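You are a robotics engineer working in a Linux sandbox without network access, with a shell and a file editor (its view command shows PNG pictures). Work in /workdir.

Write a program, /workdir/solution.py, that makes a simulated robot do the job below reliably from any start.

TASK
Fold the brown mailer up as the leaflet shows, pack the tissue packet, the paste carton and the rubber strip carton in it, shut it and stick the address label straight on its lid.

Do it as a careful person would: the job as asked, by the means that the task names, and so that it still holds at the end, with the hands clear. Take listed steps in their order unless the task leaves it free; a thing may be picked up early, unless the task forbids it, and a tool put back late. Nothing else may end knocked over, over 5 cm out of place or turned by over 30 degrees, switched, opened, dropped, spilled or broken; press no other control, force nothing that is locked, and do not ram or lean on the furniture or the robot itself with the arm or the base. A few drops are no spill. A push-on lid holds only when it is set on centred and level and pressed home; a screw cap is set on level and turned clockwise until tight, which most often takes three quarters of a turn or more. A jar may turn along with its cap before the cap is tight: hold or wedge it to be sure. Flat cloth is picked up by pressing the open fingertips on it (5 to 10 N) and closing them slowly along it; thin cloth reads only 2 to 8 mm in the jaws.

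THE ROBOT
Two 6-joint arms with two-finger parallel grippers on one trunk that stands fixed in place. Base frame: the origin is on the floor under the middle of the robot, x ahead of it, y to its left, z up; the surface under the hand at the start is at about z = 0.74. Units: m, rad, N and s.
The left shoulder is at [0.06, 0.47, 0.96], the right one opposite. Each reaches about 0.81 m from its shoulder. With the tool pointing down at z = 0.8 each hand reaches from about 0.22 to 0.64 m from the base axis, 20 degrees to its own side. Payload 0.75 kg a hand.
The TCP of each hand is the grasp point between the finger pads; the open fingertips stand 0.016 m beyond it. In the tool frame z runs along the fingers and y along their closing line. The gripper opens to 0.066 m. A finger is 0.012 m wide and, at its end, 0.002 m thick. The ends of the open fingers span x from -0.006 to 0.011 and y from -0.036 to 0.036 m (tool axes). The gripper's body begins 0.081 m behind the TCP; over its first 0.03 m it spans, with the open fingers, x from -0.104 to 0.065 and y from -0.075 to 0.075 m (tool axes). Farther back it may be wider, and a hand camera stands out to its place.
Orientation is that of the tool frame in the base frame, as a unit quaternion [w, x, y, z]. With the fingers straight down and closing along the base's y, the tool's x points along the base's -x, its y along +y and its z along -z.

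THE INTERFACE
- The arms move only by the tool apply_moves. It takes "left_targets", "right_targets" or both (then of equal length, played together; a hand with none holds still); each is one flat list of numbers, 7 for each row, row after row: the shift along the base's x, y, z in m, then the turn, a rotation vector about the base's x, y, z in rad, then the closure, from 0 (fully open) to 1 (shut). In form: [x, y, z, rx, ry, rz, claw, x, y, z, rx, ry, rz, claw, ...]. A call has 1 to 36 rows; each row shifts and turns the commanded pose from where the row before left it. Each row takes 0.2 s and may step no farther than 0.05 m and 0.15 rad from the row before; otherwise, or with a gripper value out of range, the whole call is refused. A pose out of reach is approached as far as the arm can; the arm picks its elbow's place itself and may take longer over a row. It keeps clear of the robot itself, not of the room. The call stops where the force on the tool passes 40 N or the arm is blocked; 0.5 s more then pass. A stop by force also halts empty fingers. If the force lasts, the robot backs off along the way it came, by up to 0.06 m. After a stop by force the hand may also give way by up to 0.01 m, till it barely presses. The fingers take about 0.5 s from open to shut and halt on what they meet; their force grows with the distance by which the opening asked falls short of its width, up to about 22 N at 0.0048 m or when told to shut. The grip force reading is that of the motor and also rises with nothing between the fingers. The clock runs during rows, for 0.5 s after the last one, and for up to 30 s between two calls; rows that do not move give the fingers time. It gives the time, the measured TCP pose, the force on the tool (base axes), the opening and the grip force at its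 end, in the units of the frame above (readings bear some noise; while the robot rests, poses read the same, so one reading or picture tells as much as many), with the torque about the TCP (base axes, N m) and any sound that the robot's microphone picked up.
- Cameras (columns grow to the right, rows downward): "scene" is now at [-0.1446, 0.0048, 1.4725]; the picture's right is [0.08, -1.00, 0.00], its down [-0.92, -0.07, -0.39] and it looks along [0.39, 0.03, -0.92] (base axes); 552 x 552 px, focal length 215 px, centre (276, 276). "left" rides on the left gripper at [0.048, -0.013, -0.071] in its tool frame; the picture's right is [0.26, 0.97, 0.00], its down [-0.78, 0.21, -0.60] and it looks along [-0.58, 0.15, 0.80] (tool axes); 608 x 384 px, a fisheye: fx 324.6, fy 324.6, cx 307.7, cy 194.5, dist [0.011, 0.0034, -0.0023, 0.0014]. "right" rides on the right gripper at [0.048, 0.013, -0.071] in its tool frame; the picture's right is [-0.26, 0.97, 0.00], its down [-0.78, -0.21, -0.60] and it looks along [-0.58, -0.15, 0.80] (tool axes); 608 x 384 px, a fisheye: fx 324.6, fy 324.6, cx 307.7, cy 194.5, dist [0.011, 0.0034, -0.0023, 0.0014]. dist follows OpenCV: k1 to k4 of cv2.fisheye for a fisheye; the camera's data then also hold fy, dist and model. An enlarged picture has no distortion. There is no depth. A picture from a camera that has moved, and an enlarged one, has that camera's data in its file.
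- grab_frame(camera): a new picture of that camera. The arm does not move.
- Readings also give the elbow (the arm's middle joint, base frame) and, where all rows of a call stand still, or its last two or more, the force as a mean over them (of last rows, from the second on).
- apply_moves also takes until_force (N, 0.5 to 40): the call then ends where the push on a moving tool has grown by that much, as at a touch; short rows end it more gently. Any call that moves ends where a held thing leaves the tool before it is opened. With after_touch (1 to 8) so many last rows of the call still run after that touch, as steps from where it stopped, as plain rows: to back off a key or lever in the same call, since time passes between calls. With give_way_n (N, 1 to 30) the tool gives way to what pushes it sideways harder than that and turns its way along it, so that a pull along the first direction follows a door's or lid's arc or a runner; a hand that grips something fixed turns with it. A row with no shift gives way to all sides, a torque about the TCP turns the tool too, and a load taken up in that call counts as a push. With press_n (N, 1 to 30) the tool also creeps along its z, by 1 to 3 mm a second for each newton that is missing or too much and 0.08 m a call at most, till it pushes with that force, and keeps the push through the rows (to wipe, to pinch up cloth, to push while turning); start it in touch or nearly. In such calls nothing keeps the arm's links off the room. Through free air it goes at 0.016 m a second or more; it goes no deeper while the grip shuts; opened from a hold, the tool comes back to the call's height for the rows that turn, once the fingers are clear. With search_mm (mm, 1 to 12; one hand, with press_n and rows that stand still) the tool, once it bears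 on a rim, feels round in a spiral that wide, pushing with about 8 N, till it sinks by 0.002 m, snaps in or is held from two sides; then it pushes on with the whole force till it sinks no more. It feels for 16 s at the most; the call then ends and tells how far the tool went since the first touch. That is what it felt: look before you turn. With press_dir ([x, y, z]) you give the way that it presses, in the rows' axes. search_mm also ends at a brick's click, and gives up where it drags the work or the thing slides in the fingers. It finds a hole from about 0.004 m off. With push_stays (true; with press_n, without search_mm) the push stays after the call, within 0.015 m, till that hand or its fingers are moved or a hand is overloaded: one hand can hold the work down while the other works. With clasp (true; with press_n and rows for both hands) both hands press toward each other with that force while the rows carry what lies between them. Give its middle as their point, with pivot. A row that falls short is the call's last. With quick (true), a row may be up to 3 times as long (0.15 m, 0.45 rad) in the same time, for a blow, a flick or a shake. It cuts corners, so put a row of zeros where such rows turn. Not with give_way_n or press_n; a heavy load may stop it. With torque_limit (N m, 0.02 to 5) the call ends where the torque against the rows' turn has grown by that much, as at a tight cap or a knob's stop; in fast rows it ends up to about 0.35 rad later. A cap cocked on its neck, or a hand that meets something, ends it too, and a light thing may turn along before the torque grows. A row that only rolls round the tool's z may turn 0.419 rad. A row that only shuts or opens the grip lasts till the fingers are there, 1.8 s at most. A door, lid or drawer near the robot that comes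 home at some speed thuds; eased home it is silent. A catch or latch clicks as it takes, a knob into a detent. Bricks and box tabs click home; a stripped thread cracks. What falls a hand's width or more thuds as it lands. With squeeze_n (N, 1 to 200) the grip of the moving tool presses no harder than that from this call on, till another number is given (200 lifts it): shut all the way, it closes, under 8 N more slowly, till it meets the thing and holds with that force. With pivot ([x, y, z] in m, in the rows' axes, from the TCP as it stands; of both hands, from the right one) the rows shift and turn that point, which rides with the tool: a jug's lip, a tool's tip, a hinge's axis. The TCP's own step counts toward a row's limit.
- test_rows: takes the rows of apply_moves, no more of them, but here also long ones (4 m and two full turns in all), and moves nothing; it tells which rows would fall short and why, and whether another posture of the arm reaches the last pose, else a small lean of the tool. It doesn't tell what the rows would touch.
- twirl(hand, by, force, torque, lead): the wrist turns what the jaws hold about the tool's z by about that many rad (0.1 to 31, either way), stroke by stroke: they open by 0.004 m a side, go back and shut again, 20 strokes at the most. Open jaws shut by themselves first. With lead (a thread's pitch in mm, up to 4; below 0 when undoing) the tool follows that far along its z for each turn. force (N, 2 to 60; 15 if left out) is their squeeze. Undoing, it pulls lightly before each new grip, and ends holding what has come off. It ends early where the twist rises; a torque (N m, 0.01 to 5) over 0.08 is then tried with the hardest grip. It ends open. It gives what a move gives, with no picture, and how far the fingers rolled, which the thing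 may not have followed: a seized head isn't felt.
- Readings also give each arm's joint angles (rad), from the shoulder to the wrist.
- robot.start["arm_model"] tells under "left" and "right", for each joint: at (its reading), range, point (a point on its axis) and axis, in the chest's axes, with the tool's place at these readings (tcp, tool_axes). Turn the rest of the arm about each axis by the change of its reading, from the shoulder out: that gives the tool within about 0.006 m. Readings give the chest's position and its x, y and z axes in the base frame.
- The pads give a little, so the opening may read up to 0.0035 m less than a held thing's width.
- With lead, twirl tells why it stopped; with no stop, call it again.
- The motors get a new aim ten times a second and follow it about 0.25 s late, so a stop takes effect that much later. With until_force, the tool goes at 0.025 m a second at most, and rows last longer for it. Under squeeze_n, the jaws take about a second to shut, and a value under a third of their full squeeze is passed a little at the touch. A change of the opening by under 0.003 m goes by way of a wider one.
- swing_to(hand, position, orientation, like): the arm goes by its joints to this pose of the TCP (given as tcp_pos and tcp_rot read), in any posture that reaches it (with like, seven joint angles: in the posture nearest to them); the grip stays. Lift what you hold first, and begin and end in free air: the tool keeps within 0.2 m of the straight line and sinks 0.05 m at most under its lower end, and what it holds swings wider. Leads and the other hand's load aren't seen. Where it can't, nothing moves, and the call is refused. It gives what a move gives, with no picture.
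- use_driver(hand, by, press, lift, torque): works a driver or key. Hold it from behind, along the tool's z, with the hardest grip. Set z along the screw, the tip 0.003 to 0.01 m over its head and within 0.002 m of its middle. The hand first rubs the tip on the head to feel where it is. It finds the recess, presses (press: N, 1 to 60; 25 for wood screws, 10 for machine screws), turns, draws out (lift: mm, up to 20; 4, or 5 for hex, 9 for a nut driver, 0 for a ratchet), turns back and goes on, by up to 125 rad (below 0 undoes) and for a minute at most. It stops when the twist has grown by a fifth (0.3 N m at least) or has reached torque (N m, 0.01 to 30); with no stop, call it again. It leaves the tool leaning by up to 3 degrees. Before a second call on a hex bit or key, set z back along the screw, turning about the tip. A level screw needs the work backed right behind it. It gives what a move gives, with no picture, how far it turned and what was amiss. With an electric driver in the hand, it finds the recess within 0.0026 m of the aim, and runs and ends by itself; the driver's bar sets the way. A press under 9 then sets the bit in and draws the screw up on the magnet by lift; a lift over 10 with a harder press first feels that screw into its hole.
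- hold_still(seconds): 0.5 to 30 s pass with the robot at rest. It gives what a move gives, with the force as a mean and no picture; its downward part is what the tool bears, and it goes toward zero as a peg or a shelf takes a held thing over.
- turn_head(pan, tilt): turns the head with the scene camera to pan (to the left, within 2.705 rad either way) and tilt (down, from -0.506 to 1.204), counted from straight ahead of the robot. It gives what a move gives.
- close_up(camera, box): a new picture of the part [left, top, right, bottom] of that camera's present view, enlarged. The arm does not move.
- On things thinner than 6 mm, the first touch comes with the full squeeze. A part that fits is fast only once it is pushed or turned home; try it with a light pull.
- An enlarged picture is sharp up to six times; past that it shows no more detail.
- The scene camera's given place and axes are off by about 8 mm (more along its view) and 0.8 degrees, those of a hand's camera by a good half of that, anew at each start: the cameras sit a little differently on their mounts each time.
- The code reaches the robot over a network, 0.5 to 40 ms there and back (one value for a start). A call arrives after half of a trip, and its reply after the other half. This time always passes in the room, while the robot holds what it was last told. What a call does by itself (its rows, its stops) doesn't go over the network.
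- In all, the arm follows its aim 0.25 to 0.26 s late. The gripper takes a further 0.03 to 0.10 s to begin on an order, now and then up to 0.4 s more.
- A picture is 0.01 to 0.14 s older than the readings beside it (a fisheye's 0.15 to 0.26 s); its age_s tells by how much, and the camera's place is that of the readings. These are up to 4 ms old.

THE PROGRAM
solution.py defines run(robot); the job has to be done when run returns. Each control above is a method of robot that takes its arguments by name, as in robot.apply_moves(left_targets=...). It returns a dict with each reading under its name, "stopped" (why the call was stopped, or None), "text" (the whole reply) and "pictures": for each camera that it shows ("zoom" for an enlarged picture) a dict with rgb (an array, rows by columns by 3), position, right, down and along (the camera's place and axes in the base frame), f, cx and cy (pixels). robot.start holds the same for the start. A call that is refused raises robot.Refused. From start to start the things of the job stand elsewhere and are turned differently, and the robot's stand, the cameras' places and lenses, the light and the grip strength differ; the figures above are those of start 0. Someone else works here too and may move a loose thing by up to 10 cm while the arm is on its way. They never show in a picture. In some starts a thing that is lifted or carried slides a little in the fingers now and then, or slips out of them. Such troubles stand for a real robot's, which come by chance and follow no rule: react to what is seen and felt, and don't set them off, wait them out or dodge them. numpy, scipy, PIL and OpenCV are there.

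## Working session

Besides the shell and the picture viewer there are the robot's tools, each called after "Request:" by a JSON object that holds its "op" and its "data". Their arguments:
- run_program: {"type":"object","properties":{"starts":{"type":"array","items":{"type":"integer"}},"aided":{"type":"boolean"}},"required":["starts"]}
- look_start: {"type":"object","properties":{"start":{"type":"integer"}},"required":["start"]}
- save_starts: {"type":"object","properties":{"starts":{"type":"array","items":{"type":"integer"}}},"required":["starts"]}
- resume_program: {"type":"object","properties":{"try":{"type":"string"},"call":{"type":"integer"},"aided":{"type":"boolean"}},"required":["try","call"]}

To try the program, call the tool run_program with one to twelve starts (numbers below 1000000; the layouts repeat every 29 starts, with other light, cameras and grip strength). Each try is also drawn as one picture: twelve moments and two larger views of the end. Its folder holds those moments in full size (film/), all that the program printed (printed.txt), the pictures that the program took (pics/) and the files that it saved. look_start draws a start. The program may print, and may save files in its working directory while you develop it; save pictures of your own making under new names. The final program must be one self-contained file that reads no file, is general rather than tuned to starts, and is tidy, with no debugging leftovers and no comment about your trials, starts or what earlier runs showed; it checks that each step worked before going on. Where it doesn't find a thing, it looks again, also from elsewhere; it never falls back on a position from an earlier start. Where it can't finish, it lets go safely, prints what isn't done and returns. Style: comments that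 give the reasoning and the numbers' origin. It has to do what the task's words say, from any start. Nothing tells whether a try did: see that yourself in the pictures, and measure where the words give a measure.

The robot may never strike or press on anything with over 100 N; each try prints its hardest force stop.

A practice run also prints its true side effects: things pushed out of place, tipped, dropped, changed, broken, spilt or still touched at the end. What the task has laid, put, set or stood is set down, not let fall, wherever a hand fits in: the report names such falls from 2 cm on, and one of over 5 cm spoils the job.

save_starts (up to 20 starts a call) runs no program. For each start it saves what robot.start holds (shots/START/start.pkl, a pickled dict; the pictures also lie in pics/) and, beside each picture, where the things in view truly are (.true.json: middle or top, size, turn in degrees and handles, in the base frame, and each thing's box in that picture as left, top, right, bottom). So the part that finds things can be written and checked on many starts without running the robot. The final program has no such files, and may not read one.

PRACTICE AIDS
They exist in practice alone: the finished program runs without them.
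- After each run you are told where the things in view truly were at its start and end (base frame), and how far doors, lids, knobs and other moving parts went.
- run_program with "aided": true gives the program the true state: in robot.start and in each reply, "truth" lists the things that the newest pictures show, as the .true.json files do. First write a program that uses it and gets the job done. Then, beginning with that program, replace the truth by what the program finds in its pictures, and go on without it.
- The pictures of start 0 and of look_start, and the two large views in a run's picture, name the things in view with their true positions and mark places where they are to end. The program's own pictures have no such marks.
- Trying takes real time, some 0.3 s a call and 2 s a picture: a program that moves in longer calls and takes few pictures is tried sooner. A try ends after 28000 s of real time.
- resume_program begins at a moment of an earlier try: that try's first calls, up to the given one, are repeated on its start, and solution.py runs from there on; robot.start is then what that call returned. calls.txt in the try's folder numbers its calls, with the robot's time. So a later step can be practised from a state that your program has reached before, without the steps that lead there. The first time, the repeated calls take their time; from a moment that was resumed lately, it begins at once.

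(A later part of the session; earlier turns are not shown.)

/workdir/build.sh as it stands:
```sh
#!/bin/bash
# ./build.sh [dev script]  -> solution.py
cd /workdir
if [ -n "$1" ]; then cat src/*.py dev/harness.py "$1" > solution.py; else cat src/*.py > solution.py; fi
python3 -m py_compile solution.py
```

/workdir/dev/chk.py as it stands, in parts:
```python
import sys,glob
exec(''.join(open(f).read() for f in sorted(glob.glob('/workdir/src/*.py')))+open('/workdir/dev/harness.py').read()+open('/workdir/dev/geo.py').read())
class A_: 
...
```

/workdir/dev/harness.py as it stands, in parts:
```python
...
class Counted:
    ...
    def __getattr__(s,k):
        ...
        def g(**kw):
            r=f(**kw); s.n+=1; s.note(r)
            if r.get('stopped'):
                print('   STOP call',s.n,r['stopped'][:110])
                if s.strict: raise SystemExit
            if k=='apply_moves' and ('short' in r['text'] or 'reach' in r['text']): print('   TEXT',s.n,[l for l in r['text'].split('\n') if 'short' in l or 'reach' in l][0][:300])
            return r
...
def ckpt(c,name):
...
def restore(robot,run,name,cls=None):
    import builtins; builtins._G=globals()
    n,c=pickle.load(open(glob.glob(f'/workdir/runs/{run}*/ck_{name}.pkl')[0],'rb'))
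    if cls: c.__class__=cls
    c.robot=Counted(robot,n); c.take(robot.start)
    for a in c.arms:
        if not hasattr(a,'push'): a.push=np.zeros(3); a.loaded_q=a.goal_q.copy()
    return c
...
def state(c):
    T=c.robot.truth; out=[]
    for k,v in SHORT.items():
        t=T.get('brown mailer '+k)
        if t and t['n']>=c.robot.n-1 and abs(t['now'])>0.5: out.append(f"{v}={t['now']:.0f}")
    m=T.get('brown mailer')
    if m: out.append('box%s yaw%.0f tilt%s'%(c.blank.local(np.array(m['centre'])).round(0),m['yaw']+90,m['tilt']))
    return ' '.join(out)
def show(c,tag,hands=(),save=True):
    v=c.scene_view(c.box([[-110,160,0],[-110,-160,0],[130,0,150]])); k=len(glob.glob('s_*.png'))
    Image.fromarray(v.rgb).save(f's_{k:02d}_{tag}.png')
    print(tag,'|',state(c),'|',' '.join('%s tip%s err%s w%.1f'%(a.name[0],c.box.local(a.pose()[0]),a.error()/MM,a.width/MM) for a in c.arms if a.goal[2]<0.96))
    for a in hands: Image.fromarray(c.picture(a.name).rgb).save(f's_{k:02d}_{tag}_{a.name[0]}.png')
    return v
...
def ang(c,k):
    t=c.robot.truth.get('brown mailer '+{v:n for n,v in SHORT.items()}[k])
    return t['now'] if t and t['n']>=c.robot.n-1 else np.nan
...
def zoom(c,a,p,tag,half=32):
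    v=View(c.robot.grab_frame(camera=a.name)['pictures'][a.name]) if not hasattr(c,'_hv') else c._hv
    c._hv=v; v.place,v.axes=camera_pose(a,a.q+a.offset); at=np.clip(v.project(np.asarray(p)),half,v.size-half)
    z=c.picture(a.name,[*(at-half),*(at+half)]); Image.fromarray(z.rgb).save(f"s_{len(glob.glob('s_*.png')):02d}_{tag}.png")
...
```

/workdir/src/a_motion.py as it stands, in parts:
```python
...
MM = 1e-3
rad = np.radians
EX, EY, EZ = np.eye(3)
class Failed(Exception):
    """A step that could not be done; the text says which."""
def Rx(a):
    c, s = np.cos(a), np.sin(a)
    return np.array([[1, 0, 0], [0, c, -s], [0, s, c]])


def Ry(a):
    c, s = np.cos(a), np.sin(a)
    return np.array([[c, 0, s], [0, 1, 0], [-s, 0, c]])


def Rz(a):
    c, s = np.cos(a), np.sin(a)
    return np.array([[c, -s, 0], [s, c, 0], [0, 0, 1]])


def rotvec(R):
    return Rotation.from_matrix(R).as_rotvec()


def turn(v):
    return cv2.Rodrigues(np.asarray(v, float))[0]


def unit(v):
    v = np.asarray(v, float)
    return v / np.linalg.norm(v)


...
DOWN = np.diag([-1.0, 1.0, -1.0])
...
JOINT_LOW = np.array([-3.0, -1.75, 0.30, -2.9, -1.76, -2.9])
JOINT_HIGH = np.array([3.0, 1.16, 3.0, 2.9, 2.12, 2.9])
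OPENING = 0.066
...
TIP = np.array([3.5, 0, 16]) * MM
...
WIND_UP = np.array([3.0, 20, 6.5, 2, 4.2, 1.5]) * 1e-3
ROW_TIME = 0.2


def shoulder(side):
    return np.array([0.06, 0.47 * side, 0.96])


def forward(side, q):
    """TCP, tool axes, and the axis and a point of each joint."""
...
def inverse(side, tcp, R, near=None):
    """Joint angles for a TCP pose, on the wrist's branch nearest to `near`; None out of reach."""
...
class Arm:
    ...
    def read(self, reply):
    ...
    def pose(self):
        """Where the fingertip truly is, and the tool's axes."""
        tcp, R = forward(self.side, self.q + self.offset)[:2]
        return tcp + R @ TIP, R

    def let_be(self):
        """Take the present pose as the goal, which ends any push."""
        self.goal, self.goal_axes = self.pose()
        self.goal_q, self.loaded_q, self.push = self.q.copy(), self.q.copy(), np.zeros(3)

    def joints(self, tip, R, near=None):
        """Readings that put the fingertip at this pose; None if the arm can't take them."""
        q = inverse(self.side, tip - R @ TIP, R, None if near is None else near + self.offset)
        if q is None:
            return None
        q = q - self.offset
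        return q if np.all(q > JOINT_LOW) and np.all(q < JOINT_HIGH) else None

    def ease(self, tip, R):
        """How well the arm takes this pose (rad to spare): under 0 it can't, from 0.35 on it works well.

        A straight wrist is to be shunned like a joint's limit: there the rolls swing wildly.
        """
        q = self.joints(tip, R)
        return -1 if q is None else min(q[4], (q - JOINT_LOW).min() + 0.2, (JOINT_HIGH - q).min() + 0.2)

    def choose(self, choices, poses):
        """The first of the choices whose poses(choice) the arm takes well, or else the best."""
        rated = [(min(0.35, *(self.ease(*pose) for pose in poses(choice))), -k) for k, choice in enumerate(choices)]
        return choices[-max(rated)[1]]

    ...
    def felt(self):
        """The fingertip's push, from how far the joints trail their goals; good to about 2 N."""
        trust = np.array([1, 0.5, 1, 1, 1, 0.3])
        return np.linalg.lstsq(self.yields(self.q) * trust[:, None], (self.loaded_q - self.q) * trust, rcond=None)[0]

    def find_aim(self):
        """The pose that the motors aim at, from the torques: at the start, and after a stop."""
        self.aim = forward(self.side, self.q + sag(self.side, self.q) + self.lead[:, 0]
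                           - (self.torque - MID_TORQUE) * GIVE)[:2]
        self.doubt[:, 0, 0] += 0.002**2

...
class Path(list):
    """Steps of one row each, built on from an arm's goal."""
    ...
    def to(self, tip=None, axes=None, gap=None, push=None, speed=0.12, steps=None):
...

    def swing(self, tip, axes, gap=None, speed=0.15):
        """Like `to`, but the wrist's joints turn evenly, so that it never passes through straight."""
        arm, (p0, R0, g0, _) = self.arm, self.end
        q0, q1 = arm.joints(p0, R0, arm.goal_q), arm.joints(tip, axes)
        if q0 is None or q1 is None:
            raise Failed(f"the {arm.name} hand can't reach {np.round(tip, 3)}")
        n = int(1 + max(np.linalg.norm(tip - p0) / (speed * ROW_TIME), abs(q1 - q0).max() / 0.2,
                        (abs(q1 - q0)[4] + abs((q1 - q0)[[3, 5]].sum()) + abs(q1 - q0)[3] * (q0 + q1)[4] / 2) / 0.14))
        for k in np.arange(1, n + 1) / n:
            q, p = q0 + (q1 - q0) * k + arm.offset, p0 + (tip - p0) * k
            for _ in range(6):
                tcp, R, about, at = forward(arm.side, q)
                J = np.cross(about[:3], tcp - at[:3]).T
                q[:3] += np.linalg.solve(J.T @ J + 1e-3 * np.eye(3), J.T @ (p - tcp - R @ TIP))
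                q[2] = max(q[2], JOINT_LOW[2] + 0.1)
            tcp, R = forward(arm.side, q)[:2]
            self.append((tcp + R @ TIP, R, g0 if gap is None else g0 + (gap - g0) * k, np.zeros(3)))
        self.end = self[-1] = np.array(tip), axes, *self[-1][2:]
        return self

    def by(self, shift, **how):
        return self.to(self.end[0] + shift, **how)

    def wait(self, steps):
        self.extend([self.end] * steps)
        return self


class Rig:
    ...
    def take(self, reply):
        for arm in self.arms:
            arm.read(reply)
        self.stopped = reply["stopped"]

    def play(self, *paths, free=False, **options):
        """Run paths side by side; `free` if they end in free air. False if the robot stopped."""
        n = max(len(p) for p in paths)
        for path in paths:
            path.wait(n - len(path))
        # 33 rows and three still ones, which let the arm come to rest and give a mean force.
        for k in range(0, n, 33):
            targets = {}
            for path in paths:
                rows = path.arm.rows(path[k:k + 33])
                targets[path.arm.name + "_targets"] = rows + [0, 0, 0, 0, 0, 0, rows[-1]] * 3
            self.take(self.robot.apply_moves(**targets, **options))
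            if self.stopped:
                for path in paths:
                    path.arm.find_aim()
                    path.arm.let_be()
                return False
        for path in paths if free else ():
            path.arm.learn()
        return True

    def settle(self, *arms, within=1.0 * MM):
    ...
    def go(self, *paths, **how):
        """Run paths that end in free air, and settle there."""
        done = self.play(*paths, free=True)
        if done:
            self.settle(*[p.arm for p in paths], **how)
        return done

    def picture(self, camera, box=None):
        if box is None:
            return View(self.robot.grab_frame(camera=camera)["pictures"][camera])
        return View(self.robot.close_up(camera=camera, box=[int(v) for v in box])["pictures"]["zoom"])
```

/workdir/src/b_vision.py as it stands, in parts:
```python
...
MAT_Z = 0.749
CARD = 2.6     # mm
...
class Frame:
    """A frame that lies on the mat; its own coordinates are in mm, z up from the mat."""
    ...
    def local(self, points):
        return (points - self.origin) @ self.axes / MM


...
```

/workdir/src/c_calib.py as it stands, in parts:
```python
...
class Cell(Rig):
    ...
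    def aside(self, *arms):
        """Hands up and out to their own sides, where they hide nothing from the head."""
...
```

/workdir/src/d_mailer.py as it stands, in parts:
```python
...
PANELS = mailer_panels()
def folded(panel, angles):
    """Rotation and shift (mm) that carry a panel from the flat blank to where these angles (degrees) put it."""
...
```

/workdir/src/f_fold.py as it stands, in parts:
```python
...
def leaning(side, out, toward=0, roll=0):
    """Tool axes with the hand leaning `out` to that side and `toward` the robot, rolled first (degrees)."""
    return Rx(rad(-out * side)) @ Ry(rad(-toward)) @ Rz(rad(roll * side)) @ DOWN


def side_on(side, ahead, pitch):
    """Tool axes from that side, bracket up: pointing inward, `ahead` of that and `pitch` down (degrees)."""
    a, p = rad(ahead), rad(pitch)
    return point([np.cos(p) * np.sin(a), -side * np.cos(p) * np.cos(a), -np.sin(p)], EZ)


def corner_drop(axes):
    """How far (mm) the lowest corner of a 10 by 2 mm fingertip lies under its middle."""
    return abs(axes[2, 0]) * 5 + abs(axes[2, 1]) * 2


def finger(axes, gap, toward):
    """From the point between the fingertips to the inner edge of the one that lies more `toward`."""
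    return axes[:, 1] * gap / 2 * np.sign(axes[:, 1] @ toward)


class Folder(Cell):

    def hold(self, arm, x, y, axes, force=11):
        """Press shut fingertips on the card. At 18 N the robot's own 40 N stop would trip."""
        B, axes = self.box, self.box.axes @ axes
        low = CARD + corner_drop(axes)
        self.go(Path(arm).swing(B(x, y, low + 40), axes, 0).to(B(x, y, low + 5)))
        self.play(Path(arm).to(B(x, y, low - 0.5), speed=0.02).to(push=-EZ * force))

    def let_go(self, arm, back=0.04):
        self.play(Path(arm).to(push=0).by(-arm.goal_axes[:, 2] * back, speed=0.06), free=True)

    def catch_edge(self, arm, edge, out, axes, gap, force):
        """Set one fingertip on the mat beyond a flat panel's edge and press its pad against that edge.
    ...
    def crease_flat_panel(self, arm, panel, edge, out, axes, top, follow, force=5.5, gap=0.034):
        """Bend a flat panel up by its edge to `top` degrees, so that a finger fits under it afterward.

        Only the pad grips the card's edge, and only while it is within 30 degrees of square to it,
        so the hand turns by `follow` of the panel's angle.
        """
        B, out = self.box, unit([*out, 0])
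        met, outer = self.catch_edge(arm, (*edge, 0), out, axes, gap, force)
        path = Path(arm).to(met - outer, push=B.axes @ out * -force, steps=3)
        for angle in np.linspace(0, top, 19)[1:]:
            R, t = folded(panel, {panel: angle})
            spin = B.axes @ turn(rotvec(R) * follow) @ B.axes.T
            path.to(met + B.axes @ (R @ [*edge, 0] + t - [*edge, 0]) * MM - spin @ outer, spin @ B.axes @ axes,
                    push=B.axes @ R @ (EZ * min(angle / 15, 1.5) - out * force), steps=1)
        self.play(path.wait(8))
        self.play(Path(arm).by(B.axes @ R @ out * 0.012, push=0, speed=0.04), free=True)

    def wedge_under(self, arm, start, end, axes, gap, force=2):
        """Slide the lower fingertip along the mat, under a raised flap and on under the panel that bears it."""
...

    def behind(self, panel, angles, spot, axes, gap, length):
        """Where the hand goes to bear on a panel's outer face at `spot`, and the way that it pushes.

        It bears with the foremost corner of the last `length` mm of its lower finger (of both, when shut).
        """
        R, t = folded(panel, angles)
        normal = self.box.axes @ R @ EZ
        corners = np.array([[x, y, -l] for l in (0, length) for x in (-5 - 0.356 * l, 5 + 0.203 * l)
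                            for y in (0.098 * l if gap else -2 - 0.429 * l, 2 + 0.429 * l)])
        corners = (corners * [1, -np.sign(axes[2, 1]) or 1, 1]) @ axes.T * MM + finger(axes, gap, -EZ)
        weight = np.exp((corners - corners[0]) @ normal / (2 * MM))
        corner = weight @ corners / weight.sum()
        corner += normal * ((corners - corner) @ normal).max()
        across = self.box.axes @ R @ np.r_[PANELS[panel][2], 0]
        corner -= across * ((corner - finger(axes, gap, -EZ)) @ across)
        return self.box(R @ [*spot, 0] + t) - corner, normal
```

```bash
cd /workdir; python3 - <<'EOF'
p='src/a_motion.py'; t=open(p).read()
t=t.replace('''ROW_TIME = 0.2
''','''ROW_TIME = 0.2
# Corners of the gripper's rail, camera bracket and wrist (tool axes). By test_rows they must stay
# ahead of x = 0.177 wherever they are lower than the top of the robot's own platform.
BULK = np.array([[x, y * s, z] for s in (1, -1) for x, y, z in (
    (-20, 75, -74), (17, 75, -74), (-20, 75, -97), (17, 75, -97), (-36, 60, -96), (29, 60, -96), (-105, 21, -96),
    (-115, 21, -118), (-73, 21, -137), (-22, 33, -135), (22, 33, -135), (-22, 33, -180), (22, 33, -180))]) * MM
PLATFORM_X, PLATFORM_Z = 0.177, 0.9
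''')
t=t.replace('''        return -1 if q is None else min(q[4], (q - JOINT_LOW).min() + 0.2, (JOINT_HIGH - q).min() + 0.2)
''','''        bulk = tip + (BULK - TIP) @ R.T
        room = np.maximum(bulk[:, 0] - PLATFORM_X, bulk[:, 2] - PLATFORM_Z).min()
        return -1 if q is None else min(q[4], (q - JOINT_LOW).min() + 0.25, (JOINT_HIGH - q).min() + 0.25, room * 30)
''')
t=t.replace('''            if self.stopped:
                for path in paths:
                    path.arm.find_aim()
                    path.arm.let_be()
                return False
''','''            if self.stopped:
                for path in paths:
                    path.arm.find_aim()
                    path.arm.let_be()
                return False
            for path in paths:
                if f"{path.arm.name} hand out of reach" in self.text:
                    path.arm.find_aim()
''').replace('''        self.stopped = reply["stopped"]
''','''        self.stopped, self.text = reply["stopped"], reply["text"]
''')
open(p,'w').write(t)
p='src/f_fold.py'; t=open(p).read()
a=t.index('    def hold(self'); b=t.index('    def let_go')
t=t[:a]+'''    def hold(self, arm, *choices, force=11):
        """Press shut fingertips on the card, at the first (x, y, axes) that suits the arm.

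        At 18 N the robot's own 40 N stop would trip.
        """
        B = self.box
        x, y, axes = arm.choose(choices, lambda c: [(B(c[0], c[1], 5), B.axes @ c[2])])
        axes, low = B.axes @ axes, CARD + corner_drop(axes)
        self.go(Path(arm).swing(B(x, y, low + 10) - axes[:, 2] * 0.035, axes, 0).to(B(x, y, low + 5)))
        self.play(Path(arm).to(B(x, y, low - 0.5), speed=0.02).to(push=-EZ * force))

'''+t[b:]
a=t.index('    def behind(self')
t=t[:a]+'''    def raise_back(self):
        """Get a finger under the lid by way of its wing, and lift lid and back wall like a page."""
        B, hand, holder, gap = self.box, self.right, self.left, 0.06
        self.hold(holder, (140, 20, side_on(1, 70, 55)), (140, 50, side_on(1, 55, 50)), (140, 50, side_on(1, 45, 43)))
        toward = hand.choose([30, 20, 38], lambda a: [(B(160, -114, 4), leaning(-1, out, a)) for out in (9, -12)])
        self.crease_flat_panel(hand, "right wing", (160, -130.7), (0, -1), leaning(-1, 9, toward), 36, 0.55)
        self.let_go(holder, 0.02)
        self.hold(holder, (15, 0, side_on(1, 70, 55)), (15, 20, side_on(1, 60, 50)), (20, 70, side_on(1, 0, 38)))
        self.wedge_under(hand, (150, -137), (140, -70), leaning(-1, 47), gap)

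        def fork(angle, y=-70):
            # The hand rolls with the lid, which keeps the lower finger's pad flat on it.
            R, t = folded("back", {"back": angle})
            axes = B.axes @ leaning(-1, np.interp(angle, [0, 20, 70], [47, 48, 60])) @ Rz(rad(-angle))
            return B(R @ [140, y, 0] + t) + axes[:, 1] * gap / 2, axes, gap, B.axes @ R @ EZ * min(2.5, angle / 8)

        # The crease springs back by a third; the lid can't go farther before it meets the holding hand.
        self.arc(hand, fork, 5, 82, 30)
        self.play(Path(hand).to(*fork(30, -150)[:2]), free=True)
        self.let_go(holder)

    def arc(self, arm, pose, start, top, end):
        """Fold along pose(angle) up to `top`, stay the 5 s that a crease takes to set, and ease back to `end`."""
        path = Path(arm)
        for angle in np.linspace(start, top, int(abs(top - start) / 2.5) + 2):
            path.to(*pose(angle), steps=1)
        path.wait(22)
        for angle in np.linspace(top, end, int(abs(top - end) / 5) + 2)[1:]:
            path.to(*pose(angle)[:3], push=0, steps=1)
        self.play(path)

    def push_forward(self, x):
        """Slide the blank ahead with two fingertips at the foot of the raised back wall."""
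        B, hand = self.box, self.left if self.box.origin[1] > 0 else self.right
        foot = 47.5 + 5 / np.tan(rad(self.angles["back"])) - 7
        start, axes = B(foot - 8, 0, 9), leaning(hand.side, 0, 15)
        self.aside(*[arm for arm in self.arms if arm is not hand])
        self.go(Path(hand).swing(start + EZ * 0.05, axes, OPENING).to(start))
        self.go(Path(hand).to([x + foot * MM, *start[1:]], speed=0.04))
        self.play(Path(hand).by([-0.015, 0, 0.03]), free=True)

    def fold_front(self):
        B, hand, holder, gap = self.box, self.right, self.left, 0.06
        self.hold(holder, (20, 35, side_on(1, -10, 60)), (20, 45, side_on(1, 0, 50)))
        across = lambda lean: Ry(rad(-lean)) @ Rx(rad(12)) @ Rz(rad(90)) @ DOWN
        self.crease_flat_panel(hand, "front", (-104.6, -30), (-1, 0), across(6), 45, 0.6, force=8.5, gap=gap)
        self.play(Path(hand).by(EZ * 0.02), free=True)
        self.look()
        rest, B = self.angles["front"], self.box

        def pad(angle):
            # At first the pad bears the wall's edge 8 mm above its tip; later the tip bears on the wall.
            axes = B.axes @ across(np.interp(angle, [20, 60, 100, 147], [6, 15, 25, 10]))
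            R, t = folded("front", {"front": angle})
            normal, face = B.axes @ R @ EZ, B(R @ [-96.6, -35, 0] + t)
            tip = B(R @ [-104.6, -35, 0] + t) + axes[:, 2] * 0.008
            tip = face if (tip - face) @ normal > 0 or angle > 90 else tip
            way = unit(normal + B.axes[:, 0] * np.interp(angle, [30, 90], [1, 0]))
            return tip - finger(axes, gap, -EX), axes, gap, way * np.clip((angle - rest) / 3, 0, 4.5)

        start, axes = pad(rest)[:2]
        self.go(Path(hand).swing(start + [-0.007, 0, 0.02], axes, gap).by(-EZ * 0.02))
        self.arc(hand, pad, rest, 147, 75)
        self.play(Path(hand).by(EZ * 0.04), free=True)
        self.let_go(holder)

    def overfold_back(self):
        """Bend the back wall far enough past upright for it to stand by itself."""
        B, hand, holder, rest = self.box, self.right, self.left, self.angles["back"]
        # The lid sweeps the whole floor, so the holding hand stands on the side wall.
        self.hold(holder, (0, 143, side_on(1, 0, 50)))

        def peg(angle, y=-45, off=6):
            R, t = folded("back", {"back": angle + 5})      # the lid's own crease gives a little
            axes = B.axes @ side_on(-1, np.interp(angle, [90, 147], [0, 15]), 20)
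            return B(R @ [190, y, -off] + t), axes, 0, B.axes @ R @ EZ * np.clip((angle - rest) / 15, 0, 1.5)

        self.go(Path(hand).swing(*peg(rest - 10, -160, 15)[:3]).to(peg(rest - 10, off=15)[0]), within=0.004)
        self.arc(hand, peg, rest - 5, 147, 70)
        self.play(Path(hand).to(peg(70, -160)[0]), free=True)
        self.let_go(holder)
'''
open(p,'w').write(t)
p='dev/harness.py'; t=open(p).read()
t+='''
LONG={'front':'F','back':'B','lid':'Lid','tuck':'Tk',**{f'{n} {k}':n[0]+v for n in('left','right') for k,v in(('front ear','fe'),('back ear','be'),('outer','o'),('top','t'),('inner','i'),('wing','w'))}}
class Dev(Folder):
    def look(c,tag='look'):
        c.picture('scene'); m=c.robot.truth['brown mailer']
        if not hasattr(c,'truth_off'): c.truth_off=c.blank.origin[:2]-np.array(getattr(c,'truth0',[0.341,-0.026]))
        c.box=Frame(*(np.array(m['centre'][:2])+c.truth_off),rad(m['yaw']+90))
        if not hasattr(c,'angles'): c.angles={}
        for k,v in LONG.items():
            if ang(c,v)==ang(c,v): c.angles[k]=ang(c,v)
        print(tag,state(c))
    def play(c,*p,**k):
        r=Folder.play(c,*p,**k)
        if getattr(c,'talk',0) and not k.get('free'): print('    ',' '.join('%s %s F%s'%(q.arm.name[0],c.box.local(q.arm.pose()[0]),q.arm.felt()) for q in p),state(c))
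        return r
'''
open(p,'w').write(t)
EOF
cat > dev/e6.py <<'EOF'
def run(robot):
    c=restore(robot,'008','cal',Dev); L,R=c.left,c.right
    c.raise_back(); c.look('back1')
    c.push_forward(max(0.372,c.blank.origin[0]+0.013)); c.look('pushed'); ckpt(c,'pushed')
    c.talk=1
    c.fold_front(); c.look('front'); show(c,'front'); ckpt(c,'front')
    c.overfold_back(); c.look('back'); show(c,'back'); ckpt(c,'back')
EOF
./build.sh dev/e6.py
```

```text
(no output)
```

Request:
{"op": "resume_program", "data": {"try": "008_start13", "call": 34, "aided": true}}

```text
start 13: the program ran to its end; ended at 160 s after 50 calls; force stops 0; side effects: parcel is still touched; picture: runs/039_start13/film.png
truly, at the start (base frame, m): brown mailer middle [0.341, -0.026, 0.75], turned -90.0 degrees; tissue packet middle [0.413, 0.273, 0.757], turned 120.0 degrees; brown mailer inside top [0.345, -0.026, 0.752], turned -90.0 degrees; paste carton middle [0.302, 0.379, 0.758], turned -155.0 degrees; rubber strip carton middle [0.531, 0.151, 0.757], turned -98.0 degrees; address label middle [0.411, -0.346, 0.824], turned -90.0 degrees; brown mailer right outer wall middle [0.34, -0.148, 0.75], turned to 0.0 degrees (shut 90.0, open 0.0); brown mailer right back ear middle [0.415, -0.137, 0.75], turned to 0.0 degrees (shut 90.0, open 0.0); brown mailer right wall top middle [0.339, -0.181, 0.75], turned to -0.0 degrees (shut 90.0, open 0.0); brown mailer right front ear middle [0.265, -0.136, 0.75], turned to -0.0 degrees (shut 90.0, open 0.0); brown mailer back wall middle [0.417, -0.026, 0.75], turned to -0.0 degrees (shut 90.0, open 0.0); brown mailer front wall middle [0.264, -0.025, 0.75], turned to 0.0 degrees (shut 90.0, open 0.0); packing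 board middle [0.413, -0.026, 0.744], turned -90.0 degrees; brown mailer right inner wall middle [0.339, -0.212, 0.75], turned to -0.0 degrees (shut 90.0, open 0.0); brown mailer left inner wall middle [0.342, 0.16, 0.75], turned to -0.0 degrees (shut 90.0, open 0.0); brown mailer left wall top middle [0.342, 0.129, 0.75], turned to -0.0 degrees (shut 90.0, open 0.0)
truly, at the end (base frame, m): brown mailer middle [0.301, 0.052, 0.75], turned -91.0 degrees; tissue packet middle [0.413, 0.273, 0.757], turned 120.0 degrees; brown mailer inside top [0.305, 0.052, 0.752], turned -91.0 degrees; paste carton middle [0.302, 0.379, 0.758], turned -155.0 degrees; rubber strip carton middle [0.531, 0.152, 0.757], turned -98.0 degrees; address label middle [0.411, -0.346, 0.824], turned -90.0 degrees; brown mailer back wall middle [0.372, 0.051, 0.767], turned to 34.9 degrees (shut 90.0, open 0.0); brown mailer right back ear middle [0.369, -0.06, 0.766], turned to -0.1 degrees (shut 90.0, open 0.0); brown mailer left back ear middle [0.372, 0.161, 0.766], turned to 0.2 degrees (shut 90.0, open 0.0); brown mailer right outer wall middle [0.299, -0.071, 0.751], turned to 0.2 degrees (shut 90.0, open 0.0); brown mailer left outer wall middle [0.302, 0.174, 0.751], turned to 0.8 degrees (shut 90.0, open 0.0); brown mailer right wall top middle [0.298, -0.103, 0.751], turned to -0.0 degrees (shut 90.0, open 0.0); packing board middle [0.413, -0.026, 0.744], turned -90.0 degrees; brown mailer front wall middle [0.224, 0.053, 0.751], turned to 0.0 degrees (shut 90.0, open 0.0); brown mailer right lid wing middle [0.429, -0.052, 0.814], turned to 14.1 degrees (shut 90.0, open 0.0); brown mailer lid middle [0.433, 0.05, 0.81], turned to 0.2 degrees (shut 90.0, open 0.0)
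truly, parts that move: brown mailer right outer wall turns from 90 (shut) to 0 (open) degrees: 0 at the start, 0 to 0.2 on the way, 0.2 at the end; brown mailer right back ear turns from 90 (shut) to 0 (open) degrees: 0 at the start, -0.1 to 0.2 on the way, -0.1 at the end; brown mailer right wall top turns from 90 (shut) to 0 (open) degrees: -0 at the start, -0 to -0 on the way, -0 at the end; brown mailer right front ear turns from 90 (shut) to 0 (open) degrees: -0 at the start, -0 to -0 on the way, 0 at the end; brown mailer back wall turns from 90 (shut) to 0 (open) degrees: -0 at the start, -0 to 83.6 on the way, 34.9 at the end; brown mailer front wall turns from 90 (shut) to 0 (open) degrees: 0 at the start, 0 to 0 on the way, 0 at the end; brown mailer right inner wall turns from 90 (shut) to 0 (open) degrees: -0 at the start, -0 to -0 on the way, -0 at the end; brown mailer left inner wall turns from 90 (shut) to 0 (open) degrees: -0 at the start, -0 to -0 on the way, -0 at the end
back1 B=43 Lid=1 rw=18 box[-3.  5.  1.] yaw0 tilt0
pushed B=41 rw=17 box[-32.  83.  34.] yaw-1 tilt42
CKPT pushed call 77 t=144.5
     l [19.9 35.9  4.2] F[ -0.1  -0.6 -10.6] B=35 lo=1 rw=14 box[-45.  82.   1.] yaw-1 tilt0
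   STOP call 84 stopped in row 11 (left hand): the arm was blocked (hand on the other arm); the commanded pose is now the meas
```

```bash
cd /workdir; cat > src/e_space.py <<'EOF'


# ---------------------------------------------------------------- free moves

def hand_balls(side, gap):
    """Balls (x, y, z, radius in tool axes) that cover fingers, rail, wrist and both cameras."""
    balls = [(x, s * (gap / MM / 2 + y), z, r) for s in (1, -1) for x, y, z, r in (
        (3.5, 1, 12, 5), (2.5, 4, 2, 8), (1, 8, -14, 13), (0, 13, -34, 19), (0, 16, -58, 23))]
    balls += [(-2, y, -86, 20) for y in range(-60, 61, 20)] + [(0, 0, z, 34) for z in (-145, -175, -205)]
    balls += [(-14, 0, -112, 32), (-52, 0, -122, 22), (-88, 0, -117, 33), (52, -13 * side, -82, 14), (32, -13 * side, -86, 10)]
    return np.array(balls) * MM


def arm_balls(side, q, balls):
    tcp, R, _, at = forward(side, q)
    forearm = np.linspace(at[3], at[2], 7)[1:]
    return np.r_[tcp + balls[:, :3] @ R.T, forearm], np.r_[balls[:, 3], [0.036] * 6]


class Room:
    """What a hand must keep clear of, as convex slabs: axes, origin, outline and half thickness."""

    def __init__(self, slabs, balls):
        self.balls = balls
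        self.axes, self.origin, self.half = (np.array([s[k] for s in slabs]) for k in (0, 1, 3))
        sides = []
        for _, _, outline, _ in slabs:
            a = np.array(outline, float)
            edge = np.roll(a, -1, 0) - a
            normal = edge[:, ::-1] * [1, -1] / np.linalg.norm(edge, axis=1)[:, None]
            normal *= np.sign(np.sum((a - a.mean(0)) * normal, axis=1))[:, None]
            sides.append(np.resize(np.c_[normal, -np.sum(a * normal, axis=1)], (8, 3)))
        self.sides = np.array(sides)

    def clearance(self, centres, radii):
        local = (centres - self.origin[:, None]) @ self.axes / MM
        beside = (local[..., :2] @ self.sides[..., :2].transpose(0, 2, 1) + self.sides[:, None, :, 2]).max(-1)
        apart = np.hypot(np.maximum(beside, 0), np.maximum(abs(local[..., 2]) - self.half[:, None], 0)) * MM
        other = np.linalg.norm(centres - self.balls[0][:, None], axis=-1) - self.balls[1][:, None]
        return (np.minimum(apart.min(0), other.min(0)) - radii).min()


class Mover(Cell):
    """Moves through free air that go round the mailer, the feeder, the leaflet and the other arm."""

    def __init__(self, robot):
        super().__init__(robot)
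        self.angles = {}       # how far each crease is folded, in degrees

    def room(self, arm):
        B, slabs = self.box, []
        for name, (_, _, _, outline) in PANELS.items():
            R, t = folded(name, self.angles)
            slabs.append((B.axes @ R, B(R @ [0, 0, CARD / 2] + t), outline, CARD / 2))
        # Blocks (x, y, top) on the bench: itself, the goods' corner, the feeder with its label, the leaflet.
        for (x0, x1), (y0, y1), top in (((-900, 900), (-900, 900), 0), ((-110, 255), (225, 450), 20),
                                        ((48, 181), (-370, -270), 80), ((285, 400), (-240, 240), 230)):
            slabs.append((self.blank.axes, self.blank(0, 0, top - 200), [(x0, y0), (x1, y0), (x1, y1), (x0, y1)], 200))
        slabs.append((np.eye(3), np.array([0, 0, PLATFORM_Z - 0.11]), [(-300, -900), (172, -900), (172, 900), (-300, 900)], 100))
        other = self.left if arm is self.right else self.right
        return Room(slabs, arm_balls(other.side, other.q + other.offset, hand_balls(other.side, other.gap)))

    def route(self, arm, start, end, balls):
        """Corners (joint angles) of a clear way: straight if it can be, else by one or two places drawn at random."""
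        room = self.room(arm)
        clearance = lambda q: room.clearance(*arm_balls(arm.side, q + arm.offset, balls))
        length = lambda a, b: np.linalg.norm((a - b) * [0.55, 0.5, 0.4, 0.15, 0.22, 0.12])
        ends = [(q, clearance(q) - 0.002) for q in (start, end)]

        def clear(a, b):
            n = int(length(a, b) / 0.008) + 2
            for k in np.argsort(np.arange(n) * 0.618 % 1)[::-1]:
                q = a + (b - a) * k / (n - 1)
                # 15 mm covers the corners that the arm cuts; less will do close to a tight start or end.
                if clearance(q) < min(0.015, *(c + 0.15 * length(q, e) for e, c in ends)):
                    return False
            return True

        if clear(start, end):
            return [start, end]
        random, trees = np.random.default_rng(0), ([[start]], [[end]])
        for k in range(600):
            near, far = trees[k % 2], trees[1 - k % 2]
            branch = near[random.integers(len(near)) if k > 60 else 0]
            tcp, R = forward(arm.side, branch[-1])[:2]
            step = random.normal(size=3) * 0.05 + (EZ * random.random() - R[:, 2] * random.random()) * 0.1
            q = inverse(arm.side, tcp + step, R, branch[-1])
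            if q is None:
                continue
            q[3:] += (far[0][0] - q)[3:] * random.random() ** 3
            if np.any(q < JOINT_LOW) or np.any(q > JOINT_HIGH) or not clear(branch[-1], q):
                continue
            near.append(branch + [q])
            for other in sorted(far, key=lambda b: length(b[-1], q) + 0.05 * len(b))[:3]:
                if clear(q, other[-1]):
                    way = near[-1] + other[::-1]
                    return way[::-1] if k % 2 else way
        raise Failed(f"no clear way for the {arm.name} hand")

    def travel(self, arm, tip, axes, gap=None, carries=()):
        """A path to this pose that touches nothing on the way; `carries` are more balls in tool axes."""
        gap = arm.gap if gap is None else gap
        end = arm.joints(tip, axes)
        if end is None:
            raise Failed(f"the {arm.name} hand can't reach {np.round(tip, 3)}")
        way = self.route(arm, arm.goal_q, end, np.array([*hand_balls(arm.side, max(gap, arm.gap)), *carries]))
        path = Path(arm)
        for a, b in zip(way, way[1:]):
            poses = [forward(arm.side, q + arm.offset)[:2] for q in np.linspace(a, b, 41)]
            cost = np.cumsum([0] + [max(np.linalg.norm(p[0] - o[0]) / 0.032, np.linalg.norm(rotvec(p[1] @ o[1].T)) / 0.125,
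                                        abs(b - a).max() / 40 / 0.2) for o, p in zip(poses, poses[1:])])
            for k in np.interp(np.linspace(0, cost[-1], int(cost[-1]) + 2)[1:], cost, np.linspace(0, 1, 41)):
                tcp, R = forward(arm.side, a + (b - a) * k + arm.offset)[:2]
                path.to(tcp + R @ TIP, R, gap, push=0, steps=1)
            path.wait(1)
        return path

    def park(self, *arms):
        """Hands up and out to their own sides, where they hide nothing from the head."""
        for arm in arms or self.arms:
            tip = np.array([0.27, 0.43 * arm.side, 0.97])
            if np.linalg.norm(arm.goal - tip) > 0.01:
                self.play(self.travel(arm, tip, Rx(rad(-15 * arm.side)) @ DOWN), free=True)
EOF
python3 - <<'EOF'
import re
p='/workdir/src/a_motion.py'; t=open(p).read()
a=t.index('    def swing(self'); b=t.index('    def by(self')
t=t[:a]+t[b:]; open(p,'w').write(t)
p='/workdir/src/f_fold.py'; t=open(p).read()
t=t.replace('class Folder(Cell)','class Folder(Mover)')
t=re.sub(r'Path\((\w+)\)\.swing\(',r'self.travel(\1, ',t)
t=t.replace("self.aside(*[arm","self.park(*[arm")
t=t.replace('''        self.play(path.wait(8))
''','''        self.play(path.wait(8))
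        self.angles[panel] = top - 20
''')
t=t.replace('''        self.play(Path(hand).to(*fork(30, -150)[:2]), free=True)
''','''        self.angles["back"] = 42
        self.play(Path(hand).to(*fork(30, -150)[:2]), free=True)
''')
t=t.replace('''        self.go(Path(hand).to([x + foot * MM, *start[1:]], speed=0.04))
''','''        self.go(Path(hand).to([x + foot * MM, *start[1:]], speed=0.04))
        self.box = Frame(x, B.origin[1])
''')
t=t.replace('''        self.arc(hand, pad, rest, 147, 75)
''','''        self.arc(hand, pad, rest, 147, 75)
        self.angles["front"] = 90
''').replace('''        self.arc(hand, peg, rest - 5, 147, 70)
''','''        self.arc(hand, peg, rest - 5, 147, 70)
        self.angles["back"] = 90
''')
open(p,'w').write(t)
p='/workdir/dev/harness.py'; t=open(p).read()
t=t.replace("    if cls: c.__class__=cls\n","    if cls: c.__class__=cls\n    if not hasattr(c,'angles'): c.angles={}\n")
t+='''    def route(c,arm,*k):
        t0=time.process_time(); w=Folder.route(c,arm,*k)
        if len(w)>2 and getattr(c,'talk',0): print('    route',arm.name,len(w),'%.1fs'%(time.process_time()-t0))
        return w
'''
open(p,'w').write(t)
EOF
./build.sh dev/e6.py
```

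```text
(no output)
```

Request:
{"op": "resume_program", "data": {"try": "008_start13", "call": 34, "aided": true}}

```text
start 13: the program ran to its end; ended at 223 s after 78 calls; force stops 1, the hardest at 50 N; side effects: parcel left inner is still touched; picture: runs/040_start13/film.png
truly, at the start (base frame, m): brown mailer middle [0.341, -0.026, 0.75], turned -90.0 degrees; tissue packet middle [0.413, 0.273, 0.757], turned 120.0 degrees; brown mailer inside top [0.345, -0.026, 0.752], turned -90.0 degrees; paste carton middle [0.302, 0.379, 0.758], turned -155.0 degrees; rubber strip carton middle [0.531, 0.151, 0.757], turned -98.0 degrees; address label middle [0.411, -0.346, 0.824], turned -90.0 degrees; brown mailer right outer wall middle [0.34, -0.148, 0.75], turned to 0.0 degrees (shut 90.0, open 0.0); brown mailer right back ear middle [0.415, -0.137, 0.75], turned to 0.0 degrees (shut 90.0, open 0.0); brown mailer right wall top middle [0.339, -0.181, 0.75], turned to -0.0 degrees (shut 90.0, open 0.0); brown mailer right front ear middle [0.265, -0.136, 0.75], turned to -0.0 degrees (shut 90.0, open 0.0); brown mailer back wall middle [0.417, -0.026, 0.75], turned to -0.0 degrees (shut 90.0, open 0.0); brown mailer front wall middle [0.264, -0.025, 0.75], turned to 0.0 degrees (shut 90.0, open 0.0); packing board middle [0.413, -0.026, 0.744], turned -90.0 degrees; brown mailer right inner wall middle [0.339, -0.212, 0.75], turned to -0.0 degrees (shut 90.0, open 0.0); brown mailer left inner wall middle [0.342, 0.16, 0.75], turned to -0.0 degrees (shut 90.0, open 0.0); brown mailer left wall top middle [0.342, 0.129, 0.75], turned to -0.0 degrees (shut 90.0, open 0.0)
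truly, at the end (base frame, m): brown mailer middle [0.346, -0.034, 0.75], turned -87.0 degrees; tissue packet middle [0.413, 0.273, 0.757], turned 120.0 degrees; brown mailer inside top [0.35, -0.034, 0.752], turned -87.0 degrees; paste carton middle [0.302, 0.379, 0.758], turned -155.0 degrees; rubber strip carton middle [0.531, 0.151, 0.757], turned -98.0 degrees; address label middle [0.411, -0.346, 0.824], turned -90.0 degrees; brown mailer left wall top middle [0.339, 0.121, 0.751], turned to -0.3 degrees (shut 90.0, open 0.0); brown mailer left inner wall middle [0.337, 0.152, 0.751], turned to 0.6 degrees (shut 90.0, open 0.0); brown mailer left outer wall middle [0.34, 0.089, 0.751], turned to 0.0 degrees (shut 90.0, open 0.0); brown mailer left front ear middle [0.266, 0.073, 0.751], turned to 0.0 degrees (shut 90.0, open 0.0); brown mailer left back ear middle [0.409, 0.08, 0.768], turned to 0.2 degrees (shut 90.0, open 0.0); brown mailer front wall middle [0.27, -0.037, 0.751], turned to 0.3 degrees (shut 90.0, open 0.0); brown mailer back wall middle [0.416, -0.031, 0.769], turned to 39.3 degrees (shut 90.0, open 0.0); brown mailer right front ear middle [0.276, -0.147, 0.751], turned to 0.1 degrees (shut 90.0, open 0.0); brown mailer left lid wing middle [0.469, 0.075, 0.816], turned to 0.3 degrees (shut 90.0, open 0.0); brown mailer right outer wall middle [0.351, -0.156, 0.75], turned to 0.0 degrees (shut 90.0, open 0.0)
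truly, parts that move: brown mailer right outer wall turns from 90 (shut) to 0 (open) degrees: 0 at the start, 0 to 0.1 on the way, 0 at the end; brown mailer right back ear turns from 90 (shut) to 0 (open) degrees: 0 at the start, 0 to 0.2 on the way, 0.2 at the end; brown mailer right wall top turns from 90 (shut) to 0 (open) degrees: -0 at the start, -0 to -0 on the way, -0 at the end; brown mailer right front ear turns from 90 (shut) to 0 (open) degrees: -0 at the start, -0 to 0.1 on the way, 0.1 at the end; brown mailer back wall turns from 90 (shut) to 0 (open) degrees: -0 at the start, -0 to 83.2 on the way, 39.3 at the end; brown mailer front wall turns from 90 (shut) to 0 (open) degrees: 0 at the start, 0 to 0.3 on the way, 0.3 at the end; brown mailer right inner wall turns from 90 (shut) to 0 (open) degrees: -0 at the start, -0 to -0 on the way, -0 at the end; brown mailer left inner wall turns from 90 (shut) to 0 (open) degrees: -0 at the start, -0 to 0.9 on the way, 0.6 at the end
back1 B=43 Lid=1 rw=18 box[-3.  5.  1.] yaw0 tilt0
pushed B=41 Lid=1 rw=18 box[12.  5. 34.] yaw0 tilt42
CKPT pushed call 76 t=144.6
   TEXT 77 left hand out of reach, approached as far as the arm can: row 17 (row 17: the arm would meet the other arm; short by 0.03 m and 0.087 rad)
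   TEXT 78 left hand out of reach, approached as far as the arm can: row 1 (row 1: the arm would meet the other arm; short by 0.049 m and 0.122 rad)
   TEXT 79 left hand out of reach, approached as far as the arm can: row 1 (row 1: the arm would meet the other arm; short by 0.048 m and 0.122 rad)
   TEXT 80 left hand out of reach, approached as far as the arm can: row 1 (row 1: the arm would meet the other arm; short by 0.046 m and 0.122 rad)
   TEXT 81 left hand out of reach, approached as far as the arm can: row 1 (row 1: the arm would meet the other arm; short by 0.05 m and 0.122 rad)
   TEXT 82 left hand out of reach, approached as far as the arm can: row 1 (row 1: the arm would meet the other arm; short by 0.05 m and 0.122 rad)
     l [35.6 77.8 61.1] F[ 25.2 -62.1 -57.2] B=41 Lid=1 box[12.  5. 34.] yaw0 tilt42
    route right 4 0.0s
     r [-79.3 -31.1   6.4] F[ 1.2  2.2 -7. ] B=41 box[-2.  4.  1.] yaw0 tilt0
     r [-78.1 -30.8   6.2] F[ 7.1  2.3 -7.6] B=41 box[-2.  4.  1.] yaw0 tilt0
     r [-66.2 -34.3   7.7] F[ 2.   1.7 -4.7] B=40 box[-0.  5.  1.] yaw1 tilt0
     r [-39.3 -42.1  27.1] F[-0.7 -1.2  1.1] B=40 box[-0.  5.  1.] yaw1 tilt0
look B=40 box[-0.  5.  1.] yaw1 tilt0
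   TEXT 95 right hand out of reach, approached as far as the arm can: row 1 (row 1: the arm would meet the robot's body; short by 0.007 m and 0.0 rad)
   TEXT 98 right hand out of reach, approached as far as the arm can: row 1 (row 1: the arm would meet the robot's body; short by 0.008 m and 0.035 rad)
     r [-31.4 -34.9  56.5] F[ 6.2  8.7 -6.1] B=40 box[4. 4. 1.] yaw2 tilt0
front B=40 box[4. 4. 1.] yaw2 tilt0
front | B=40 box[4. 4. 1.] yaw2 tilt0 | l tip[31.5 53.4 44.3] err[ 1.9  1.2 -5.1] w0.1 r tip[-34.8 -30.2  96.7] err[-2.7 -3.2  1.4] w59.9
CKPT front call 106 t=213.7
   STOP call 112 stopped in row 7 (left hand): the force on the tool passed its limit at 50 N (the readings are from after the
```

```bash
cd /workdir; python3 - <<'EOF'
p='/workdir/src/f_fold.py'; t=open(p).read()
a=t.index('    def push_forward'); b=t.index('    def fold_front')
t=t[:a]+'''    def push_forward(self, x):
        """Slide the blank ahead by the foot of the raised back wall.

        The second fingertip keeps the floor down, as the lid's weight all but tips the blank backward.
        """
        B, hand, gap = self.box, self.left if self.box.origin[1] > -0.02 else self.right, 0.04
        lean = hand.choose([15, 25, 35], lambda a: [([x + 0.024, B.origin[1], MAT_Z], side_on(hand.side, 0, 90 - a))])
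        axes = side_on(hand.side, 0, 90 - lean)
        start = B(17, 0, CARD + corner_drop(axes))
        self.go(self.travel(hand, start + EZ * 0.025, axes, gap).to(start + EZ * 0.004))
        self.play(Path(hand).to(start, speed=0.02).to(push=-EZ * 2))
        self.play(Path(hand).to([x + 0.026, start[1], hand.pose()[0][2]], push=EX * 2.5 - EZ * 2, speed=0.04))
        self.box = Frame(x, B.origin[1])
        self.play(Path(hand).by([-0.008, 0, 0.03], push=0), free=True)

'''+t[b:]
t=t.replace('''        self.play(Path(hand).by(EZ * 0.02), free=True)
        self.look()
''','''        self.play(Path(hand).by(EZ * 0.02), free=True)
        self.look(hand)
''')
open(p,'w').write(t)
p='/workdir/dev/harness.py'; t=open(p).read()
t=t.replace("    def look(c,tag='look'):\n        c.picture('scene'); m=c.robot.truth['brown mailer']\n","    def look(c,*arms,tag='look'):\n        c.park(*arms); c.picture('scene'); m=c.robot.truth['brown mailer']\n")
t=t.replace("        print(tag,state(c))\n","        print(tag,state(c))\n        if m['tilt']>5: raise SystemExit\n")
t=t.replace("or 'reach' in l][0][:300])","or 'reach' in l][0][:200]); s.strict and exit()")
open(p,'w').write(t)
EOF
cat > dev/e6.py <<'EOF'
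def run(robot):
    c=restore(robot,'008','cal',Dev); L,R=c.left,c.right
    c.raise_back(); c.look(tag='back1'); ckpt(c,'back1')
    c.talk=1
    c.push_forward(max(0.375,c.blank.origin[0]+0.013)); c.look(tag='pushed'); ckpt(c,'pushed')
    c.fold_front(); c.look(tag='front'); show(c,'front'); ckpt(c,'front')
    c.overfold_back(); c.look(tag='back'); show(c,'back'); ckpt(c,'back')
EOF
./build.sh dev/e6.py
```

```text
(no output)
```

Request:
{"op": "resume_program", "data": {"try": "008_start13", "call": 34, "aided": true}}

```text
start 13: the program ran to its end; ended at 196 s after 59 calls; force stops 1, the hardest at 44 N; side effects: parcel is still touched; picture: runs/041_start13/film.png
truly, at the start (base frame, m): brown mailer middle [0.341, -0.026, 0.75], turned -90.0 degrees; tissue packet middle [0.413, 0.273, 0.757], turned 120.0 degrees; brown mailer inside top [0.345, -0.026, 0.752], turned -90.0 degrees; paste carton middle [0.302, 0.379, 0.758], turned -155.0 degrees; rubber strip carton middle [0.531, 0.151, 0.757], turned -98.0 degrees; address label middle [0.411, -0.346, 0.824], turned -90.0 degrees; brown mailer right outer wall middle [0.34, -0.148, 0.75], turned to 0.0 degrees (shut 90.0, open 0.0); brown mailer right back ear middle [0.415, -0.137, 0.75], turned to 0.0 degrees (shut 90.0, open 0.0); brown mailer right wall top middle [0.339, -0.181, 0.75], turned to -0.0 degrees (shut 90.0, open 0.0); brown mailer right front ear middle [0.265, -0.136, 0.75], turned to -0.0 degrees (shut 90.0, open 0.0); brown mailer back wall middle [0.417, -0.026, 0.75], turned to -0.0 degrees (shut 90.0, open 0.0); brown mailer front wall middle [0.264, -0.025, 0.75], turned to 0.0 degrees (shut 90.0, open 0.0); packing board middle [0.413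, -0.026, 0.744], turned -90.0 degrees; brown mailer right inner wall middle [0.339, -0.212, 0.75], turned to -0.0 degrees (shut 90.0, open 0.0); brown mailer left inner wall middle [0.342, 0.16, 0.75], turned to -0.0 degrees (shut 90.0, open 0.0); brown mailer left wall top middle [0.342, 0.129, 0.75], turned to -0.0 degrees (shut 90.0, open 0.0)
truly, at the end (base frame, m): brown mailer middle [0.374, -0.027, 0.75], turned -88.0 degrees; tissue packet middle [0.413, 0.273, 0.757], turned 120.0 degrees; brown mailer inside top [0.378, -0.026, 0.752], turned -88.0 degrees; paste carton middle [0.302, 0.38, 0.758], turned -155.0 degrees; rubber strip carton middle [0.531, 0.151, 0.757], turned -98.0 degrees; address label middle [0.411, -0.346, 0.824], turned -90.0 degrees; brown mailer front wall middle [0.298, -0.029, 0.75], turned to 0.0 degrees (shut 90.0, open 0.0); packing board middle [0.413, -0.026, 0.744], turned -90.0 degrees; brown mailer back wall middle [0.444, -0.025, 0.769], turned to 38.4 degrees (shut 90.0, open 0.0); brown mailer right front ear middle [0.302, -0.139, 0.751], turned to 0.0 degrees (shut 90.0, open 0.0); brown mailer left back ear middle [0.44, 0.086, 0.768], turned to 0.2 degrees (shut 90.0, open 0.0); brown mailer left outer wall middle [0.371, 0.096, 0.751], turned to 0.1 degrees (shut 90.0, open 0.0); brown mailer left wall top middle [0.37, 0.128, 0.751], turned to -0.0 degrees (shut 90.0, open 0.0); brown mailer left front ear middle [0.296, 0.082, 0.75], turned to 0.0 degrees (shut 90.0, open 0.0); brown mailer right outer wall middle [0.377, -0.149, 0.751], turned to 0.2 degrees (shut 90.0, open 0.0); brown mailer lid middle [0.503, -0.023, 0.815], turned to 0.2 degrees (shut 90.0, open 0.0)
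truly, parts that move: brown mailer right outer wall turns from 90 (shut) to 0 (open) degrees: 0 at the start, 0 to 0.2 on the way, 0.2 at the end; brown mailer right back ear turns from 90 (shut) to 0 (open) degrees: 0 at the start, 0 to 0.2 on the way, 0.2 at the end; brown mailer right wall top turns from 90 (shut) to 0 (open) degrees: -0 at the start, -0 to -0 on the way, 0 at the end; brown mailer right front ear turns from 90 (shut) to 0 (open) degrees: -0 at the start, -0 to -0 on the way, 0 at the end; brown mailer back wall turns from 90 (shut) to 0 (open) degrees: -0 at the start, -0 to 82.7 on the way, 38.4 at the end; brown mailer front wall turns from 90 (shut) to 0 (open) degrees: 0 at the start, 0 to 0.1 on the way, 0 at the end; brown mailer right inner wall turns from 90 (shut) to 0 (open) degrees: -0 at the start, -0 to -0 on the way, 0 at the end; brown mailer left inner wall turns from 90 (shut) to 0 (open) degrees: -0 at the start, -0 to -0 on the way, -0 at the end
back1 rw=18 box[-3.  5.  1.] yaw0 tilt0
CKPT back1 call 63 t=127.6
     r [16.8 -0.9  3.7] F[ 0.4 -0.  -2.2] B=42 Lid=1 box[-3.  5.  1.] yaw0 tilt0
     r [57.4 -0.6  4. ] F[ 1.1 -1.  -0.6] B=38 rw=18 box[28.  6.  1.] yaw1 tilt0
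pushed box[28.  6.  1.] yaw1 tilt0
CKPT pushed call 72 t=146.3
     l [20.2 35.1  4.1] F[  0.3  -0.8 -11.4] B=38 box[28.  6.  1.] yaw1 tilt0
     r [-80.4 -30.5   3.9] F[ 1.6  1.9 -6. ] B=38 box[28.  6.  1.] yaw1 tilt0
     r [-74.6 -28.6   3.9] F[ 5.3  1.5 -7.2] B=38 box[28.  6.  1.] yaw1 tilt0
     r [-73.1 -28.8   4.1] F[ 9.2  1.8 -6.6] B=38 box[28.  6.  1.] yaw1 tilt0
     r [-60.6 -26.7  30.1] F[ 6.  -1.3  0.6] B=38 box[30.  5.  1.] yaw2 tilt0
    route right 3 0.0s
look B=38 box[30.  5.  1.] yaw2 tilt0
   STOP call 93 stopped in row 3 (right hand): the force on the tool passed its limit at 44 N (the readings are from after the
```

```bash
cd /workdir; cat > dev/e5.py <<'EOF'
def run(robot):
    c=restore(robot,'041','pushed',Dev); L,R=c.left,c.right; B=c.box; arm=R; gap=0.06; force=8.5; follow=0.6
    c.hold(L,(20, 35, side_on(1, -10, 60)))
    across = lambda lean: Ry(rad(-lean)) @ Rx(rad(12)) @ Rz(rad(90)) @ DOWN
    axes=across(6); edge=(-104.6,-30); out=np.array([-1.,0,0]); c.talk=1
    met, outer = c.catch_edge(arm, (*edge, 0), out, axes, gap, force)
    c.talk=0
    zoom(c,arm,met,'met',60)
    P=lambda: B.local(arm.pose()[0]+finger(arm.pose()[1],arm.width,-EX))
    print(P(),arm.width,arm.force)
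    for dn in(3,1.5,0):
        c.play(Path(arm).to(met - outer, push=B.axes @ out * -force-EZ*dn, steps=1)); print(dn,P(),arm.felt(),arm.force,ang(c,'F'))
    zoom(c,arm,met,'met2',60)
    for k,angle in enumerate(np.linspace(0, 45, 19)[1:9]):
        R_, t = folded('front', {'front': angle})
        spin = B.axes @ turn(rotvec(R_) * follow) @ B.axes.T
        c.play(Path(arm).to(met + B.axes @ (R_ @ [*edge, 0] + t - [*edge, 0]) * MM - spin @ outer, spin @ B.axes @ axes,
                push=B.axes @ R_ @ (EZ * min(angle / 15, 1.5) - out * force), steps=1))
        print('  ',angle,P(),arm.felt(),arm.force,ang(c,'F'))
        if k in(0,2): zoom(c,arm,B(P()),'up',60)
EOF
./build.sh dev/e5.py
```

```text
(no output)
```

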